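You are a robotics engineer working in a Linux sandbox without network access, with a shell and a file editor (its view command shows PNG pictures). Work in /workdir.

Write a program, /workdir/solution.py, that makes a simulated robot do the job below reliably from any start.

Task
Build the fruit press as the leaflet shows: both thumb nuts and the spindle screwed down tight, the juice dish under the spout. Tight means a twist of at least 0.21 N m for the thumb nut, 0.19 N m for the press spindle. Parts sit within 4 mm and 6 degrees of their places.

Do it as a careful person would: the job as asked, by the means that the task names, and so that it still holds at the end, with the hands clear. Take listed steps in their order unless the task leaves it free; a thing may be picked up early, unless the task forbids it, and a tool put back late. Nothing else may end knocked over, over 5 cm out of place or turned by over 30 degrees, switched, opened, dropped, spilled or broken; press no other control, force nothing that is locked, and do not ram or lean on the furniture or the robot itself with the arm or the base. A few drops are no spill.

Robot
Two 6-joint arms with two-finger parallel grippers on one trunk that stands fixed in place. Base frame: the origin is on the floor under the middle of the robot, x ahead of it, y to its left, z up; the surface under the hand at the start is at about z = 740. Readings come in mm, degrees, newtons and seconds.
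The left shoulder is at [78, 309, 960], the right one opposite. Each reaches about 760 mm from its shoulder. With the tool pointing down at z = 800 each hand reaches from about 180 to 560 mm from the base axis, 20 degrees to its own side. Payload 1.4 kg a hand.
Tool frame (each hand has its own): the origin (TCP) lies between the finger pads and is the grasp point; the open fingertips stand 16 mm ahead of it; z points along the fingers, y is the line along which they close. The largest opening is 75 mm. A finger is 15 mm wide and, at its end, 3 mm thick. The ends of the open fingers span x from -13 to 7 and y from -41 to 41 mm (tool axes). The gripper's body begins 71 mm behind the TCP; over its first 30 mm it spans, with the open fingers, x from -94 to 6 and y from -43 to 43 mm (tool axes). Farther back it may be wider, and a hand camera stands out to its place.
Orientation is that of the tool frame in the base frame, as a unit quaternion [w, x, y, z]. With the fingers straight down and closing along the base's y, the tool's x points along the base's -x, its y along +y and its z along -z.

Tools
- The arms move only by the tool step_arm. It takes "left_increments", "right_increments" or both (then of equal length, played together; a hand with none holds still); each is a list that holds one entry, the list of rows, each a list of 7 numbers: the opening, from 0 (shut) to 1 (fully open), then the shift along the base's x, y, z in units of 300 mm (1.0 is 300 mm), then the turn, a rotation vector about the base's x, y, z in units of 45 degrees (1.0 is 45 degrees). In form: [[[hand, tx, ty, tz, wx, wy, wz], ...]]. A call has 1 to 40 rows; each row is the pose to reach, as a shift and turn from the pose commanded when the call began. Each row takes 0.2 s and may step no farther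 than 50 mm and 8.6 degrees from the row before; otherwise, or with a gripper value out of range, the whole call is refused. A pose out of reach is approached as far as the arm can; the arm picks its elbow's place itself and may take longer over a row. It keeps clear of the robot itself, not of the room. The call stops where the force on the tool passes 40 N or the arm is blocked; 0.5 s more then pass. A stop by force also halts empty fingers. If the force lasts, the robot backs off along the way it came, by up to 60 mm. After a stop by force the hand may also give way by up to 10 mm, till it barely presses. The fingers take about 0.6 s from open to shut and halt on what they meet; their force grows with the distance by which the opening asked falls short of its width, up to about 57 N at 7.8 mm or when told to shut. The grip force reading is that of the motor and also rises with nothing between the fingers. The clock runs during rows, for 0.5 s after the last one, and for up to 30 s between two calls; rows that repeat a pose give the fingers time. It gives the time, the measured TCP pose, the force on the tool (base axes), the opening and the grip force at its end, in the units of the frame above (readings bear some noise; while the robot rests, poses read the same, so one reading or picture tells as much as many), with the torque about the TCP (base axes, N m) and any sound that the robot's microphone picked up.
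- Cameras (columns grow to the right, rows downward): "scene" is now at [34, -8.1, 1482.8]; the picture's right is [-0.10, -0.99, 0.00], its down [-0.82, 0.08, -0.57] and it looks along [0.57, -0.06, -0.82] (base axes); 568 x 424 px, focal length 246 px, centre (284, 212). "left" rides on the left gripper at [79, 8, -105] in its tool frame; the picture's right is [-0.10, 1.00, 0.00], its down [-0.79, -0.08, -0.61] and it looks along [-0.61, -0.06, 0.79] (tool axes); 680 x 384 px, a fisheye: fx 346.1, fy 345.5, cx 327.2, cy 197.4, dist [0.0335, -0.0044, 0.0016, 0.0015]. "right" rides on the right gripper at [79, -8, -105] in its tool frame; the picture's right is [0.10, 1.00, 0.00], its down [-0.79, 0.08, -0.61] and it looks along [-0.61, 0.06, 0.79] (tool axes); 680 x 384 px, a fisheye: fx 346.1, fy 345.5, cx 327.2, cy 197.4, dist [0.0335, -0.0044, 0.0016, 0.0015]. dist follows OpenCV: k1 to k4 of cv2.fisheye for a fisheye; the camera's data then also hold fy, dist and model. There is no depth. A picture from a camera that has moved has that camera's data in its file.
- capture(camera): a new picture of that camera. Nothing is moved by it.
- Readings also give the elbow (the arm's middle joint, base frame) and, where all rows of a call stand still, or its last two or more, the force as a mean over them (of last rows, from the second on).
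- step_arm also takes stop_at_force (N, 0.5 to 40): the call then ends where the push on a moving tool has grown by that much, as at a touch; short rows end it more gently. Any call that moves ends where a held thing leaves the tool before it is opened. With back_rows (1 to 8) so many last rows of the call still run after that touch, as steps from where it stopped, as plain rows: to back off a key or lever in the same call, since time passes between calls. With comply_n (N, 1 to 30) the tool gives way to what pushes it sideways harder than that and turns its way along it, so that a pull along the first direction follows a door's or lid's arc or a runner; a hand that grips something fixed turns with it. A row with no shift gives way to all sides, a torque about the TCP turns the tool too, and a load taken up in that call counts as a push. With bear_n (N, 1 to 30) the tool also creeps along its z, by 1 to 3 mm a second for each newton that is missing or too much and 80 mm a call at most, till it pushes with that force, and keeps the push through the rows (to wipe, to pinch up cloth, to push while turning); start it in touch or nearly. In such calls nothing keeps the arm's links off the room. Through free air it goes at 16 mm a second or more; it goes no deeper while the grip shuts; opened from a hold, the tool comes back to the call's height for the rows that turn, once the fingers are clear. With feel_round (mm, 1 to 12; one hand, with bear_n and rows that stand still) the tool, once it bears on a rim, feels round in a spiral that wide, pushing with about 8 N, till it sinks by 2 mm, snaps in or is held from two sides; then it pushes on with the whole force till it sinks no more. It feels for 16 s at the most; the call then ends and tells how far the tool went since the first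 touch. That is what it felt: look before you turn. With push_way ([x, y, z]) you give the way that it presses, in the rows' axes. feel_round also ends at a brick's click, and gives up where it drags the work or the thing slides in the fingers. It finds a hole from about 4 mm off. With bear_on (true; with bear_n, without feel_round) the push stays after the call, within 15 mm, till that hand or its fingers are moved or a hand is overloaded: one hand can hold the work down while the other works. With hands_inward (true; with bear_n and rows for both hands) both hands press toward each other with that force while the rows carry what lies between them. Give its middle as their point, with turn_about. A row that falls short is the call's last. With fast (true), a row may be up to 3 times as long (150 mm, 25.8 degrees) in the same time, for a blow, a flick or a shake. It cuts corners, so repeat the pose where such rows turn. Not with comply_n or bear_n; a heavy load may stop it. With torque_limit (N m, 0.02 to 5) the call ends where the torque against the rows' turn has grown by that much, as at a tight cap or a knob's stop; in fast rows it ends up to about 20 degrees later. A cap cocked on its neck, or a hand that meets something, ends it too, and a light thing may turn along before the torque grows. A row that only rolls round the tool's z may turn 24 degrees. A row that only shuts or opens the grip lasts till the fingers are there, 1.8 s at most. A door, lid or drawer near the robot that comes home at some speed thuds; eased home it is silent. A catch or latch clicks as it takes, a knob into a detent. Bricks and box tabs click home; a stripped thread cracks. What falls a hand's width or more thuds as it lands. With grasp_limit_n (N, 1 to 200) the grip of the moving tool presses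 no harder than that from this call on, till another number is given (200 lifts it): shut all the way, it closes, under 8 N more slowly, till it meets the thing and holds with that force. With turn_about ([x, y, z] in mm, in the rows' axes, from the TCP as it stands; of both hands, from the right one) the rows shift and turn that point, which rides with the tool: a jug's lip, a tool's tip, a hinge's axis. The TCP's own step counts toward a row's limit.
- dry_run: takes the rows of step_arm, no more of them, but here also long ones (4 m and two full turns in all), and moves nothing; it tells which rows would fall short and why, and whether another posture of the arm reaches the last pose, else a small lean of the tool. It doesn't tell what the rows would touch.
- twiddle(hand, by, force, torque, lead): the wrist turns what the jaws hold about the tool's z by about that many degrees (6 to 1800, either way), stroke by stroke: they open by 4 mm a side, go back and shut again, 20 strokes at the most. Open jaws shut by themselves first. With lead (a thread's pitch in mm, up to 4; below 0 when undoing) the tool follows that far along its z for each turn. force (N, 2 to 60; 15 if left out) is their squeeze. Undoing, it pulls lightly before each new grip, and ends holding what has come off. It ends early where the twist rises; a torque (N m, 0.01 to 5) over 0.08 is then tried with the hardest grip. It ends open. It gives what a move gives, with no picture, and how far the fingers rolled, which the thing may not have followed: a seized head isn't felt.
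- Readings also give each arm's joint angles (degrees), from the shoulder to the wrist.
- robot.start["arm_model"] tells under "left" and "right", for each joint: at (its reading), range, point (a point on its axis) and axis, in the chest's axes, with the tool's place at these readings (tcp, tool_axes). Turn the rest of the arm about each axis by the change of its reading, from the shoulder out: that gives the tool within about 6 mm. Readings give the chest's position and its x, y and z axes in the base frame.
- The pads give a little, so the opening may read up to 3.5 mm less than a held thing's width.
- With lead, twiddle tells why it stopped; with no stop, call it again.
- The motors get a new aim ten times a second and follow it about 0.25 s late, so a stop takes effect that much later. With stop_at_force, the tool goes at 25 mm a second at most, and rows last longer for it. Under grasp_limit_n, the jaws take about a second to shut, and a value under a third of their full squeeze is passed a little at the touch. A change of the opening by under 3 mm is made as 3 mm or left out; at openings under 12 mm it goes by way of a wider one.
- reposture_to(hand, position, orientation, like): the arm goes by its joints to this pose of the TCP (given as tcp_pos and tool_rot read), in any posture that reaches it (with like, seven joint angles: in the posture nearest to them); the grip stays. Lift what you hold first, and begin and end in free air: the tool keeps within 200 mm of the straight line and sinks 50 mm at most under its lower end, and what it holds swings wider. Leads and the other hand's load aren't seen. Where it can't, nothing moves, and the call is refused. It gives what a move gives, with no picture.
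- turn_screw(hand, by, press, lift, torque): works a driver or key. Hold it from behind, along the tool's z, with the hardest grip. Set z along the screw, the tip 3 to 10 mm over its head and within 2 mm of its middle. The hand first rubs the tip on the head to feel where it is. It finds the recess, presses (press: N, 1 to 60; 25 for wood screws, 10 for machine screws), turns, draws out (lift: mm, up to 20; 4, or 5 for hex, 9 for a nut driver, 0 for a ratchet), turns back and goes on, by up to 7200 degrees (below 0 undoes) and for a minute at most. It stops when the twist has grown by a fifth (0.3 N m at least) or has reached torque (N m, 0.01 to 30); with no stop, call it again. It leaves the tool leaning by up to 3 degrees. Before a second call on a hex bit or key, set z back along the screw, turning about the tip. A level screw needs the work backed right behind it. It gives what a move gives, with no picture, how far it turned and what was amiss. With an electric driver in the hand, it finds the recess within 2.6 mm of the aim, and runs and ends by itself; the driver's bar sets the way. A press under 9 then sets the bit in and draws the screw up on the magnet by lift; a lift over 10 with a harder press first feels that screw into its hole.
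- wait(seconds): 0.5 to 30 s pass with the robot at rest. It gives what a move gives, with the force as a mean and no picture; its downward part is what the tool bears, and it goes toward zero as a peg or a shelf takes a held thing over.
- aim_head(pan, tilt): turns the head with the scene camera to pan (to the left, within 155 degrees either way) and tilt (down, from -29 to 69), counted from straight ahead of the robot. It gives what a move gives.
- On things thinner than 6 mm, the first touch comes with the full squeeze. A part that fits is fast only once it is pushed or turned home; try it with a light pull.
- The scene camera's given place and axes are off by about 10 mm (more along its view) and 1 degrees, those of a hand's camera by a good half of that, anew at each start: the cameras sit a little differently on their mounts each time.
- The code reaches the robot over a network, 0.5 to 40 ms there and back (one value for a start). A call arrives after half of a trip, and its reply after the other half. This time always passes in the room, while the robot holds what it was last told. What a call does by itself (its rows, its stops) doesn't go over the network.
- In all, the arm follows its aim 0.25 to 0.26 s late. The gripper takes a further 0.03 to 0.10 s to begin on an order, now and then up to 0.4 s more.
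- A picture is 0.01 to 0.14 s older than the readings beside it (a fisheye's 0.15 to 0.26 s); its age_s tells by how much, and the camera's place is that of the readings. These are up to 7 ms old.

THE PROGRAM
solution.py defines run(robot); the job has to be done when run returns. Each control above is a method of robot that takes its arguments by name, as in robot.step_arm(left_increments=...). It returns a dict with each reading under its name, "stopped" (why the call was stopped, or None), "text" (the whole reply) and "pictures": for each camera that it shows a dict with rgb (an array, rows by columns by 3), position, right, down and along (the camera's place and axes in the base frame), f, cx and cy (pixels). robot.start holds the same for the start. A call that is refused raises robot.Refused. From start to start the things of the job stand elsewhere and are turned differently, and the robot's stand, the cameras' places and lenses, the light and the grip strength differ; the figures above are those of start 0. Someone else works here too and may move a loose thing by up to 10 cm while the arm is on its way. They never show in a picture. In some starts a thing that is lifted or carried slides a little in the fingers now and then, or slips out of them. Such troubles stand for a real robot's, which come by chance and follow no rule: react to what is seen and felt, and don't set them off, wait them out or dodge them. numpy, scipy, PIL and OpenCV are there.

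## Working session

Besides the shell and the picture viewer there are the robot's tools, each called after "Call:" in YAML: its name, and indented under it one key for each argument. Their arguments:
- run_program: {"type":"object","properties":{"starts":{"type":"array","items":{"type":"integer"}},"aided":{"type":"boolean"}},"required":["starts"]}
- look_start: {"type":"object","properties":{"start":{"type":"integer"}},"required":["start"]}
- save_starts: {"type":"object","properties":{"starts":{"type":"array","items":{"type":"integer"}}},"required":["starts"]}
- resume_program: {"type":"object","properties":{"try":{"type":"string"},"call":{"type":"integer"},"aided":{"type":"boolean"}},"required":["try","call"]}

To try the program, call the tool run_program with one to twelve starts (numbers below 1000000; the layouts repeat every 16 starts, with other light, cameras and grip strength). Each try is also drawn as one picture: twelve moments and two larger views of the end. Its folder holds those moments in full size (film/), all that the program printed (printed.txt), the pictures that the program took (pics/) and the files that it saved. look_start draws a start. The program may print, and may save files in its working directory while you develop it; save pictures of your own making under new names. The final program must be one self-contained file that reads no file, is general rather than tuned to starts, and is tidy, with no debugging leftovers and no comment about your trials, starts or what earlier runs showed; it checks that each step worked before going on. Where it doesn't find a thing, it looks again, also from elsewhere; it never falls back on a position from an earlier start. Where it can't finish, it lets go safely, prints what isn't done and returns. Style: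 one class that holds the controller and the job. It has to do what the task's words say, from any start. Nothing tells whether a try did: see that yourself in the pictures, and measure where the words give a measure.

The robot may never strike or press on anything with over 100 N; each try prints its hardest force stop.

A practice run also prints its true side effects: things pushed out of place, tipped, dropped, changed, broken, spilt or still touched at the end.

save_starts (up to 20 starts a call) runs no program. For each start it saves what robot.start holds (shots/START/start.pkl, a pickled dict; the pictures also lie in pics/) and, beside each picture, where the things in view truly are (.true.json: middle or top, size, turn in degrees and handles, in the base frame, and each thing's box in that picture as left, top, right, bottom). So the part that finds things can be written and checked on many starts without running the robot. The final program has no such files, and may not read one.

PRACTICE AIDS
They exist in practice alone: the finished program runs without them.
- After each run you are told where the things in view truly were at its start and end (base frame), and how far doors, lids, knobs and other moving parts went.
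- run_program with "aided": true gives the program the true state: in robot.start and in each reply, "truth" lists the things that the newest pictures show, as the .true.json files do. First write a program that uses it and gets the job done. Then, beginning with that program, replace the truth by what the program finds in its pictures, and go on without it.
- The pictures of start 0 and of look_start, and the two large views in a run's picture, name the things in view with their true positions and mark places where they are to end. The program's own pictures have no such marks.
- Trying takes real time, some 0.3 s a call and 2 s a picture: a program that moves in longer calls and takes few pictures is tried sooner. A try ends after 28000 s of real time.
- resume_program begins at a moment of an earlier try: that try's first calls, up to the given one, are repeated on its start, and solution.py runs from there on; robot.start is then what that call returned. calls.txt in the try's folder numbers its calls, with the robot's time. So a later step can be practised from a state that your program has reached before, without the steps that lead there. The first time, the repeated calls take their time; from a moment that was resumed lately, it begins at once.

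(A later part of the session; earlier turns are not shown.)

```bash
cd /workdir && cat src/f_hands.py
```

```text
    # -- planning a grasp -------------------------------------------------------------------------
    def merit(self, arm, room, poses, opening):
        """How comfortable a series of tool poses is; below zero it cannot be done."""
        postures = [self.posture_for(arm, t) for t in poses]
        least = min(7, min(slack(q) for q in postures) / 2 - 1.5)
        for q in postures:
            least = least if least < 0 else min(least, room(q, opening), max((q[2] - 33) / 2.4, q[2] / 60))
        return least

    def way_in(self, t):
        """The tool poses by which the hand comes to a grasp at t; the first gives a view of it."""
        return [shift(z=30) @ t @ shift(z=-30), shift(z=22) @ t @ shift(z=-10), shift(z=10) @ t, t]

    def at_seat(self, seat, way):
        """The pose of a part that is a step of way (in the press's axes) short of its seat."""
        return self.press() @ shift(*way) @ seat

    def placing(self, arm, room, place, grip, width):
        """The best merit of putting a part in its berth with a grip, and the seat turned to suit."""
        seats = [place.seat @ turn for turn in place.kind.seatings]
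        merits = [self.merit(arm, room, [self.at_seat(seat, way) @ grip for way in place.path[::-1]], width + 5)
                  for seat in seats]
        return max(merits), seats[int(np.argmax(merits))]

    def taking(self, arm, room, sort, grasp, width):
        merit = self.merit(arm, room, [*self.way_in(grasp)[::-1], shift(z=30) @ grasp], width + sort.spare)
        return merit if merit < 0 else min(merit, self.merit(arm, room, [grasp], width + 2))

    def placings(self, place, things, more=(), usable=None):
        """The arms and grips with which a part can be put in a berth, each with its merit and its seat."""
        options = []
        for arm in self.arms:
            room = self.roomer(arm, [*self.obstacles(*things), *more], alone=True)
            for rank, (grip, width, cost) in enumerate(place.kind.grips):
                if usable is None or (arm.side, rank) in usable:
                    merit, seat = self.placing(arm, room, place, grip, width)
                    options += [SimpleNamespace(arm=arm, rank=rank, grip=grip, width=width, room=merit, seat=seat,
                                                cost=cost + 0.01 * abs(lean(grip) - 150))] * int(merit > 0)
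        return options

    def plan_for(self, thing, options, takings, where=None):
        """The option that leaves the most room at both ends and a view of the thing, or None.

        takings remembers the merits of taking the thing; where is a pose to suppose for it.
        """
        where = thing.pose if where is None else where
        sort, solids, best = thing.kind, self.obstacles(thing), None
        rooms = {arm.side: self.roomer(arm, solids, alone=True) for arm in self.arms}
        for option, (number, turn) in itertools.product(options, enumerate(sort.turns)):
            arm, grasp, key = option.arm, where @ turn @ option.grip, (option.arm.side, option.rank, number)
            if key not in takings:
                takings[key] = self.taking(arm, rooms[arm.side], sort, grasp, option.width)
            score = (min(takings[key], option.room) + 0.15 * (takings[key] + option.room) - option.cost
                     - 1.5 / (0.2 + max(takings[key], 0)) + 3 * (arm.side * (where[1, 3] - self.state[1]) > 0))
            if takings[key] > 0 and (best is None or score > best.score):
                eye, points = apply(shift(z=10) @ grasp, arm.mount[:3, 3]), apply(grasp, [(0, 0, 2), (4, 0, 8)])
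                score -= 4 * hidden(solids, np.zeros((0, 4)), eye, points).mean()
                if best is None or score > best.score:
                    best = SimpleNamespace(**vars(option), thing=thing, turn=turn, score=score, merits=(takings[key], option.room))
        return best

    def neighbours(self, place):
        """The solids of the staves that will stand beside a stave's slot."""
        return [s for turn in (-72, -36, 36, 72) if place.kind is STAVE
                for s in placed(STAVE.shape, self.press() @ spin(2, turn) @ place.seat).solids]

    def plan(self, place, things):
        """Choose a part for a berth, and how to take it, so that the other berths can still be filled."""
        later = [b for b in BERTHS if b.kind is place.kind and b is not place and self.occupant(b) is None]
        takings, table = [{} for _ in things], []
        for goal in [place, *later][:len(things)]:
            options = self.placings(goal, things, self.neighbours(goal) if table else ())
            table.append([self.plan_for(thing, options, known) for thing, known in zip(things, takings)])
        worth = np.array([[plan.score if plan else -30 for plan in plans] for plans in table], float)
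        worth[0] *= np.where(worth[0] > -30, 3, 30)
        return table[0][linear_sum_assignment(worth, maximize=True)[1][0]]

    def slot_order(self, slots):
        """The slots that would be hardest to reach among their neighbours come first, then the far ones."""
        def ease(slot):
            options = self.placings(slot, staves, self.neighbours(slot))
            plans = [self.plan_for(stave, options, known) for stave, known in zip(staves, takings)]
            best = max([plan.room - plan.cost for plan in plans if plan], default=-9)
            return min(best, 3) - 0.001 * (self.press() @ slot.seat)[0, 3]
        staves = self.loose(STAVE)
        takings = [{} for _ in staves]
        return sorted(slots, key=ease)

    def stations(self, thing):
        """Free places on and between the trays, as berths in which to set a thing down; those for standing first."""
        sort, stack, random = thing.kind, stacked(self.obstacles(thing)), np.random.default_rng(len(self.things))
        corners = np.vstack([apply(tray.pose, TRAY.shape.edges[:, :3])[:, :2] for tray in self.trays()])
        for way in sort.lies:
            for spot in random.uniform(corners.min(axis=0), corners.max(axis=0), (250, 2)):
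                floor = shift(*spot, self.floor_at((*spot, 0)))
                rest = floor @ spin(2, random.uniform(0, 360)) @ way.pose
                ground = np.vstack([apply(rest, sort.shape.edges[:, :3])[:, :2], spot])
                if gaps(stack, np.insert(ground, [2, 2], [floor[2, 3] + 12, 0], axis=1)).min() > 11:
                    yield berth(sort, inverse(self.press()) @ rest, 0, [], np.outer((20, 0), UP))

    def relay(self, thing, place):
        """A plan for setting a thing down elsewhere, from where it can go on to a berth in one or two moves."""
        sort, takings = thing.kind, {}
        anyhow = [SimpleNamespace(arm=arm, rank=rank, grip=grip, width=width, room=0, cost=0)
                  for arm in self.arms for rank, (grip, width, _) in enumerate(sort.grips)]
        self.plan_for(thing, anyhow, takings)
        usable = {key[:2] for key, merit in takings.items() if merit > 0}
        goals, plans = [self.placings(place, [thing])], []
        for station in self.stations(thing) if usable else ():
            plan = self.plan_for(thing, self.placings(station, [thing], usable=usable), takings)
            plans += [(plan, self.press() @ station.seat)] * int(plan is not None and plan.room > 0.8)
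            if len(plans) == 60:
                break
        uprights = [station for station in self.stations(thing) if lean(station.seat) < 1]
        goals.append([option for station in uprights[::1 + len(uprights) // 6] for option in self.placings(station, [thing])])
        for options in goals:
            onward = [(self.plan_for(thing, options, {}, rest), plan) for plan, rest in plans]
            pairs = [(min(then.score, plan.score + 6), plan) for then, plan in onward if then]
            if pairs:
                return max(pairs, key=lambda pair: pair[0])[1]
        return None

    # -- taking -----------------------------------------------------------------------------------
    def sight(self, plan, spread):
        """Look at the thing that the hand is about to take; gives the fit, or None if it is not there."""
        thing, view = plan.thing, self.look(plan.arm)
        model = STANDING if thing.kind is STAVE and lean(thing.pose) < 30 else thing.shape
        others = placed(PRESS, self.press()).solids + self.solids(thing)
        found = locate([view], model, thing.pose, spread, others)
        log("sight", thing.kind.name, found.share, found.count, offset(thing.pose, found.pose)); keep(self, view, "pre", SimpleNamespace(kind=thing.kind, pose=found.pose, seat=None))
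        if found.share < min(thing.kind.least - 0.05, 0.5) or found.count < 10:
            hardly_seen = len(visible_edges(view, model, thing.pose, others)) < 20
            return SimpleNamespace(spread=spread) if hardly_seen else None
        roll = spin(2, bearing((inverse(thing.pose) @ found.pose)[:, 0]) * (thing.kind is SPINDLE))
        thing.pose, plan.grip, plan.seat = found.pose, inverse(roll) @ plan.grip, plan.seat @ roll
        return found

    def approach(self, plan):
        """Bring the open hand over a thing, looking at it on the way; tells whether it lies as the plan supposed."""
        arm, thing, sort = plan.arm, plan.thing, plan.thing.kind
        thing.pose = thing.pose @ plan.turn
        before, spread = thing.pose @ plan.grip, doubt_of(sort, thing.pose, 3.5, 3.5, 2, 1, 1, 2.5)
        self.park(self.other(arm))
        self.go(arm, self.way_in(before)[0], min(plan.width + sort.spare, WIDEST))
        found = self.sight(plan, spread) or self.sight(plan, 3 * spread)
        if found and (np.abs(offset(before, thing.pose @ plan.grip)) > (8, 8, 8, 12, 12, 12)).any():
            return False
        thing.sure = False
        if not found:
            raise Trouble("the %s is not where it was" % sort.name)
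        if self.glide(arm, list(zip(self.way_in(thing.pose @ plan.grip)[1:3], (6, 4))), stop_at_force=18):
            raise Trouble("the hand met something on its way to the %s" % sort.name)
        self.sight(plan, 2 * found.spread + scatter(1, 1, 1, .3, .3, .5))
        return True

    def home_in(self, arm, goal):
        """Lower the hand to a pose, making up for what the soft joints leave undone."""
        aim = shift(z=-1.5) @ goal
        for _ in range(3):
            if self.glide(arm, [(aim, 2)], stop_at_force=18):
                raise Trouble("the %s hand met something" % arm.name)
            miss = offset(goal, self.hand(arm))[:3]
            log(" home", miss)
            if np.abs(miss - 0.7 * UP).max() < 1.7:
                break
            aim = shift(*np.clip(-0.7 * miss, -4, 4)) @ aim

    def grasp(self, plan):
        """Shut the fingers on the thing that the hand has come to, and lift it."""
        arm, thing, sort = plan.arm, plan.thing, plan.thing.kind
        self.home_in(arm, thing.pose @ plan.grip)
        self.jaws(arm, 0, grasp_limit_n=sort.squeeze)
        pads = plan.grip @ shift(z=8)
        slip = offset(shift(z=8), inverse(self.hand(arm)) @ thing.pose @ pads)
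        log("grasp", slip.round(1), "w", arm.opening)
        if not -4.5 < arm.opening - plan.width < 2.5:
            raise Trouble("the fingers missed the %s" % sort.name)
        arm.grip, arm.load = nudge(shift(z=8), slip * (1, 0, 1, 0, 1, 0)) @ inverse(pads), thing
        arm.width, arm.burden = arm.opening, sort.weight
        self.state[GRIP], self.spread[GRIP], self.spread[:, GRIP] = 0, 0, 0
        self.doubt_grip(arm, 1.5, 1.5, 1.4)
        under_spout = sort is DISH and np.linalg.norm(self.astray(arm, LATER_PARTS[-1].seat)[:2]) < 20
        out = shift(*self.press()[:3, 0] * -22 * under_spout) @ self.hand(arm)
        room = self.roomer(arm, self.obstacles())
        higher = [shift(z=lift) @ out for lift in (50, 70, 90)]
        higher = itertools.takewhile(lambda t: self.merit(arm, room, [t], arm.opening) > 1, higher)
        if self.glide(arm, [(out, 3)] * int(under_spout) + [(shift(z=32) @ out, 4)] + [(t, 10) for t in higher]):
            raise Trouble("the %s did not come up" % sort.name)

    def fetch(self, place):
        """Take up a part for a berth, first moving it elsewhere if no grip suits; gives the plan that was followed."""
        for _ in range(6):
            if not self.loose(place.kind) or not all(thing.sure for thing in self.things):
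                self.take_stock()
            things = self.loose(place.kind)
            things = [thing for thing in things if lean(thing.pose) > 30][:1] or things
            if not things:
                raise Trouble("no %s is to be seen" % place.kind.name)
            direct = self.plan(place, things)
            plan = direct or next(filter(None, (self.relay(thing, place) for thing in things)), None)
            if plan is None:
                things[0].sure = False
                raise Trouble("no grip suits the %s" % place.kind.name)
            log("==", "" if direct else "RELAY", place.kind.name, plan.arm.name, "w", plan.width, "tilt", 180 - lean(plan.grip), "pinch", apply(plan.grip, (0, 0, 8)).round(), "merits", *plan.merits, "at", plan.seat[:2, 3], "t", self.reading["time"])
            if self.approach(plan):
                self.grasp(plan)
                if direct:
                    return plan
                self.set_down(plan.arm, plan.seat)
        raise Trouble("the %s cannot be taken" % place.kind.name)

    def doubt_grip(self, arm, slide, swing, wobble):
        """Allow that the held thing has slid or swung between the pads, or has moved in a way that they resist."""
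        carry, wobble = lever(self.grip(arm)[:3, 3] - 8 * UP), wobble * arm.load.kind.wobble
        self.spread[GRIP, GRIP] += carry @ scatter(slide, 0.6 * wobble, slide, wobble, swing, wobble) @ carry.T

    def holds(self, arm):
        return arm.load is not None and arm.opening > max(arm.width - 6, 4)

    # -- placing ----------------------------------------------------------------------------------
    def measure(self, arm, view):
        """Find the held thing and the press in the same picture."""
        if not self.holds(arm):
            raise Trouble("the %s has slipped out" % arm.load.kind.name)
        press = self.learn_press(view); s1 = self.last_fit.share, self.last_fit.count
        others = placed(PRESS, self.press()).solids + self.solids(arm.load)
        for _ in range(1 + (view.arm is arm)):
            found = self.learn(view, arm.load.shape, lambda state: self.held(arm, state),
                               scatter(.15, .15, .4, .15, .15, .3), others, least=0.5)
            log(" see", view.arm.name[0], press, *s1, found, self.last_fit.share, self.last_fit.count, "grip", self.state[GRIP].round(1), "sd", doubt(self, arm).round(1))
            if found or view.arm is not arm:
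                break
            self.doubt_grip(arm, 4, 8, 1)
        keep(self, view, "hover", arm.load)
        return np.array([press, found], int)

    def hand_at(self, arm, seat, way):
        return self.at_seat(seat, way) @ inverse(self.grip(arm))

    def astray(self, arm, seat):
        """How far the held thing is from its seat, in the press's axes."""
        return offset(seat, inverse(self.press()) @ self.held(arm))

    def glance(self, arm):
        """See whether the held thing has slid in the fingers."""
        self.doubt_grip(arm, 1.3, 2.3, 0.5)
        return self.measure(arm, self.look(arm))

    def bring(self, arm, seat, way):
        """Carry the held thing to a step of way short of its seat."""
        self.go(arm, self.hand_at(arm, seat, way), lifts=(18, 10, 30, 3))
        self.glance(arm)
        self.glide(arm, [(self.hand_at(arm, seat, way), 3)])

    def line_up(self, arm, seat, way, marks):
        """Measure the held thing, which hovers a step of way short of its seat, from three sides."""
        found, shun = 0, bearing(self.camera(arm)[:3, 2] - self.camera(arm)[:3, 1])
        for _ in range(2):
            view = self.go_look(self.other(arm), apply(self.at_seat(seat, way), marks), 220, 0, 50, shun=shun)
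            found += self.measure(arm, view)
            shun = bearing(view.place[:3, 2])
        found += self.measure(arm, self.look(arm))
        log("lined up", self.astray(arm, seat).round(1))
        if not found.all():
            raise Trouble("the %s is not seen over its place" % arm.load.kind.name)

    def circle_down(self, arm, seat, high, low, sway, trim):
        """Lower the held thing between two heights over its seat, circling a little so that it finds its way."""
        heights = np.linspace(high, low, 6 * round((high - low) / 3) + 1)
        ways = [sway * flat(60 * k) + height * UP for k, height in enumerate(heights[:-1])] + [low * UP]
        stopped = self.glide(arm, [(self.hand_at(arm, seat, way + trim), 3) for way in ways], stop_at_force=14)
        log("circled", bool(stopped), self.astray(arm, seat).round(1), "trim", trim, "F", self.reading[arm.name + "_contact_force"])
        return self.astray(arm, seat)[:3]

    def enter(self, arm, place, seat):
        """Start the held thing into what receives it, and lower it to where it is let go."""
        rim, hover, thread = place.rim, (place.rim + 8) * UP, place.kind.thread
        inside = (rim + thread.rest) / 2 if thread else rim - 4.2
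        self.bring(arm, seat, hover)
        for sway in (0.9, 1.4, 2.0, 2.6):
            self.line_up(arm, seat, hover, place.marks)
            self.glide(arm, [(self.hand_at(arm, seat, hover + 5 * UP), 3)])
            trim = np.clip(self.circle_down(arm, seat, rim + 11, rim + 5, sway, np.zeros(3)), -4, 4) * (-0.8, -0.8, 0)
            if self.circle_down(arm, seat, rim + 4, rim - 8, sway, trim)[2] > inside - 1:
                self.circle_down(arm, seat, rim - 8, rim - 11.5, sway, trim)
            self.glance(arm)
            log("entered", self.astray(arm, seat).round(1), "needs", inside)
            if self.astray(arm, seat)[2] < inside:
                break
            self.glide(arm, [(self.hand_at(arm, seat, hover + 3 * UP), 3)])
            self.doubt_grip(arm, 1, 2, 0.5)
        else:
            raise Trouble("the %s does not go in" % place.kind.name)
        if place.path[-1, 2] == 0:
            legs = [(self.hand_at(arm, seat, 10 * UP), 4), (self.hand_at(arm, seat, -3 * UP), 2)]
            stopped = self.glide(arm, legs, stop_at_force=12)
            log("down", bool(stopped), self.astray(arm, seat).round(1))
            if self.astray(arm, seat)[2] > 8:
                raise Trouble("the %s does not go down" % place.kind.name)

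    def slide_in(self, arm, place, seat):
        """Set the held thing down short of its seat and slide it there."""
        aside = place.path[0] * (1, 1, 0)
        self.bring(arm, seat, aside + 10 * UP)
        self.line_up(arm, seat, aside + 10 * UP, place.marks)
        self.glide(arm, [(self.hand_at(arm, seat, aside - 2.5 * UP), 2)], stop_at_force=12)
        aim = -1.0 * UP
        for _ in range(4):
            self.glide(arm, [(self.hand_at(arm, seat, aim), 2)], stop_at_force=12)
            self.glance(arm)
            self.measure(arm, self.look(self.other(arm)))
            miss = self.astray(arm, seat)[:3]
            log("slid", miss)
            if np.linalg.norm(miss[:2]) < 1.3:
                return
            aim = aim - np.clip(0.8 * miss, -3, 3) * (1, 1, 0)

    def let_go(self, arm):
        """Open the fingers a little and draw them away."""
        thing, arm.burden = arm.load, 0.0
        if thing.kind.weight > 1:
            self.send(arm, [self.posture(arm)] * 3)
        self.jaws(arm, arm.opening + (6 if thing.kind is STAVE else 10))
        thing.pose, arm.load = self.held(arm), None
        self.withdraw(arm)

    def withdraw(self, arm):
        legs = zip(self.way_in(self.hand(arm))[2::-1], (3, 5, 8))
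        self.glide(arm, list(itertools.takewhile(lambda leg: slack(self.posture_for(arm, leg[0])) > 0, legs)))

    def set_down(self, arm, seat):
        """Put the held thing on a free place, given in the press's frame."""
        thing = arm.load
        self.park(self.other(arm))
        self.bring(arm, seat, 12 * UP)
        self.glide(arm, [(self.hand_at(arm, seat, -4.5 * UP), 2)], stop_at_force=10)
        log("set down", self.astray(arm, seat).round(1))
        self.let_go(arm)
        thing.pose[2, 3], thing.sure = (self.press() @ seat)[2, 3], True

    def put_away(self, arm):
        """Set the held thing down on the free place that is nearest to where it was taken from."""
        thing, grip, origin = arm.load, inverse(self.grip(arm)), inverse(self.press()) @ arm.load.pose
        self.glide(arm, [(t, 4) for t in (shift(z=lift) @ self.hand(arm) for lift in (15, 30))
                         if slack(self.posture_for(arm, t)) > 0], stop_at_force=18)
        arm.load = None
        room = self.roomer(arm, self.obstacles(thing), alone=True)
        arm.load = thing
        for station in sorted(self.stations(thing), key=lambda s: lean(s.seat) + np.linalg.norm((s.seat - origin)[:2, 3]) / 10):
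            merit, seat = self.placing(arm, room, station, grip, arm.opening + 5)
            if merit > 1:
                return self.set_down(arm, seat)
        raise Trouble("there is no place to set the %s down" % thing.kind.name)

    def inspect(self, thing, views):
        """How far a thing lies from its seat, in the press's axes, or None if it is not seen there."""
        for view in views:
            self.learn_press(view)
        start = self.where(thing)
        model = stave_shape(SLOT_DEPTH) if thing.kind is STAVE else thing.shape
        sizes = (.3, .3, 3, 1.5, 1.5, 1) if thing.kind is STAVE else (1.5, 1.5, 3, 2, 2, 1)
        result = locate(views, model, start, doubt_of(thing.kind, start, *sizes),
                        placed(PRESS, self.press()).solids + self.solids(thing))
        miss = offset(thing.seat, inverse(self.press()) @ result.pose)
        log("inspect", thing.kind.name, result.share, result.count, miss.round(1))
        for view in views: keep(self, view, "after", SimpleNamespace(kind=thing.kind, pose=result.pose, seat=None))
        return miss if result.share > 0.45 and result.count > 18 else None

    def sits(self, thing):
        """Whether a thing is seen in its seat, from where the hands are or else from two more sides."""
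        def good(miss):
            reach = 3.0 if thing.kind is DISH else 4.5
            return miss is not None and np.linalg.norm(miss[:2]) < reach and abs(miss[2]) < 5 and max(abs(miss[3:5])) < 6

        if good(self.inspect(thing, [self.look(arm) for arm in self.arms])):
            return True
        points = apply(self.where(thing), thing.shape.edges[::9, :3] * (1.2, 1.2, 1))
        return good(self.inspect(thing, [self.go_look(arm, points, 210, 0, 45, skip=[thing]) for arm in self.arms]))
```

```bash
cd /workdir && cat src/g_screws.py src/h_job.py src/z_run.py
```

```text
    # -- screwing ---------------------------------------------------------------------------------
    def sweep(self, arm, thing, points, opening):
        """The tilt and the headings, clockwise, with which an arm can best turn a thing at these points."""
        room, best = self.roomer(arm, self.obstacles(thing), alone=True), SimpleNamespace(score=0, arm=arm)
        headings = self.facing(arm, points[0]) + np.arange(125, -126, -5)
        for tilt in range(0, 66, 5):
            free = [self.merit(arm, room, [pinch(p, heading, tilt) for p in points], opening) > 1 for heading in headings]
            for able, run in itertools.groupby(zip(free, headings), key=lambda pair: pair[0]):
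                run = [heading for _, heading in run]
                score = able * (min(run[0] - run[-1], 180) - 2 * tilt + 100)
                way = self.way_in(pinch(points[0], np.mean(run), tilt))
                if score > best.score and len(run) > 8 and self.merit(arm, room, way, opening) > 0:
                    best = SimpleNamespace(score=score, arm=arm, tilt=tilt, first=run[0], last=run[-1])
        return best

    def arc(self, sweep, point, first, last):
        headings = np.linspace(first, last, int(np.ceil(abs(last - first) / 7.5)) + 1)
        return [self.posture_for(sweep.arm, pinch(point, heading, sweep.tilt)) for heading in headings]

    def twist(self, arm, point):
        """The torque with which the hand turns what it holds clockwise about the upright through point."""
        force, torque = (np.array(self.reading[arm.name + key]) for key in ("_contact_force", "_ft_torque"))
        return (torque + np.cross(self.hand(arm)[:3, 3] - point, force) / 1000)[2]

    def stroke(self, sweep, thing, point, first, last, **options):
        """Take hold at one heading, turn to another and let go; gives why it stopped, and the twist at the end."""
        arm, thread = sweep.arm, thing.kind.thread
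        here = first + wrap(bearing(self.hand(arm)[:, 1]) - 90 - first + 90) - 90
        blocked = self.send(arm, self.arc(sweep, point, here, first), thread.opening)
        self.jaws(arm, 0, grasp_limit_n=thread.squeeze)
        if blocked or abs(arm.opening - thread.width + 2) > 6:
            raise Trouble("the fingers missed the %s" % thing.kind.name)
        w, t0 = arm.opening, self.twist(arm, point)
        stopped = self.send(arm, self.arc(sweep, point, first, last), **options)
        twist = self.twist(arm, point)
        log(" w", w, "span", first - last, bool(stopped), "twist", t0, twist, "rest", thing.seat[2, 3] - thing.berth.seat[2, 3], "pinch", (apply(self.hand(arm), (0, 0, 8)) - point).round(1), "F", self.reading[arm.name + "_contact_force"])
        self.jaws(arm, thread.opening)
        return stopped, twist

    def screw(self, thing):
        """Turn a thing that sits on its thread down to its berth, stroke by stroke, till it is tight."""
        thread, home = thing.kind.thread, thing.berth.seat

        def point(seat):
            return apply(self.press() @ seat, (0, 0, thread.height))

        sweep = max((self.sweep(arm, thing, [point(thing.seat), point(home)], thread.opening) for arm in self.arms),
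                    key=lambda s: s.score)
        if not sweep.score:
            raise Trouble("no room to turn the %s" % thing.kind.name)
        arm, middle, span = sweep.arm, (sweep.first + sweep.last) / 2, min(sweep.first - sweep.last, 180)
        log("sweep", arm.name, sweep.tilt, sweep.first, sweep.last, "t", self.reading["time"])
        self.park(self.other(arm))
        self.go(arm, self.way_in(pinch(point(thing.seat), middle, sweep.tilt))[0], thread.opening)
        self.learn_press(self.look(arm))
        way = self.way_in(pinch(point(thing.seat), middle, sweep.tilt))
        if self.glide(arm, list(zip(way[1:], (6, 4, 2))), stop_at_force=18):
            raise Trouble("the hand met something on its way to the %s" % thing.kind.name)
        tight = False
        for _ in range(int((thread.rest / thread.pitch + 3) * 360 / span)):
            stopped, twist = self.stroke(sweep, thing, point(thing.seat), middle + span / 2, middle - span / 2,
                                         torque_limit=0.4)
            thing.seat = shift(z=max(thing.seat[2, 3] - home[2, 3] - thread.pitch * span / 360, 0)) @ home
            if stopped or twist > 0.22:
                twists = [self.stroke(sweep, thing, point(thing.seat), middle + 5, middle - 6)[1] for _ in range(3)]
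                tight = np.median(twists) > TIGHT
                if tight:
                    break
        self.withdraw(arm)
        thing.seat = home
        if not tight or not self.sits(thing):
            raise Trouble("the %s does not get tight" % thing.kind.name)
    # -- the job ----------------------------------------------------------------------------------
    def occupant(self, place):
        return next((thing for thing in self.things if thing.berth is place), None)

    def adopt(self, thing, place, seat):
        """Count a thing that was let go over a berth as part of the press if it is seen to sit there."""
        thing.seat = shift(z=place.kind.thread.rest) @ seat if place.kind.thread else seat
        if self.sits(thing):
            thing.berth, thing.sure = place, True
        else:
            thing.seat = None
        return thing.sure

    def put_in(self, place):
        plan = self.fetch(place)
        arm, thing = plan.arm, plan.thing
        try:
            (self.slide_in if place.kind is DISH else self.enter)(arm, place, plan.seat)
        except Trouble:
            if self.holds(arm) or np.linalg.norm(self.astray(arm, plan.seat)[:2]) > 15:
                raise
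        self.let_go(arm)
        if not self.adopt(thing, place, plan.seat):
            raise Trouble("the %s does not sit in its place" % place.kind.name)

    def clear_hands(self):
        """Get both hands empty and into free air."""
        for arm in self.arms:
            if self.holds(arm):
                self.put_away(arm)
            elif arm.load is not None or arm.asked == 0:
                if arm.load is not None:
                    arm.load.pose, arm.load, arm.burden = self.held(arm), None, 0.0
                self.jaws(arm, arm.opening + 12)
                self.withdraw(arm)
            elif self.roomer(arm, self.obstacles())(self.posture(arm), arm.opening) < 10:
                self.withdraw(arm)

    def persist(self, step, *arguments):
        """Carry out a step, clearing the hands and trying anew where it goes wrong."""
        for left in range(5, -1, -1):
            try:
                if left < 5:
                    self.clear_hands()
                return step(*arguments)
            except (Trouble, self.robot.Refused) as trouble:
                log("TROUBLE", trouble, "t", self.reading["time"])
                if not left:
                    raise Trouble(trouble)
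                print("Trying again: %s." % trouble)

    def install(self, place):
        if self.occupant(place) is None:
            self.put_in(place)
        if place.kind.thread:
            self.screw(self.occupant(place))

    def build(self):
        self.persist(self.find_press)
        self.persist(self.take_stock)
        check(self, "stock")
        for slots in (FIRST_STAVES, OTHER_STAVES):
            for slot in self.slot_order(slots):
                self.persist(self.install, slot)
                check(self, "s%d" % len([t for t in self.things if t.berth]))
        for place in LATER_PARTS:
            self.persist(self.install, place)
            check(self, "s%d" % len([t for t in self.things if t.berth]))

    def run(self):
        try:
            self.build()
            print("The fruit press is built.")
        except Trouble as trouble:
            print("The press is not finished: %s." % trouble)
        for step in (self.clear_hands, lambda: self.park(self.left), lambda: self.park(self.right)):
            try:
                step()
            except (Trouble, self.robot.Refused) as trouble:
                print("A hand could not be cleared: %s." % trouble)
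def run(robot):
    FruitPress(robot).run()
```

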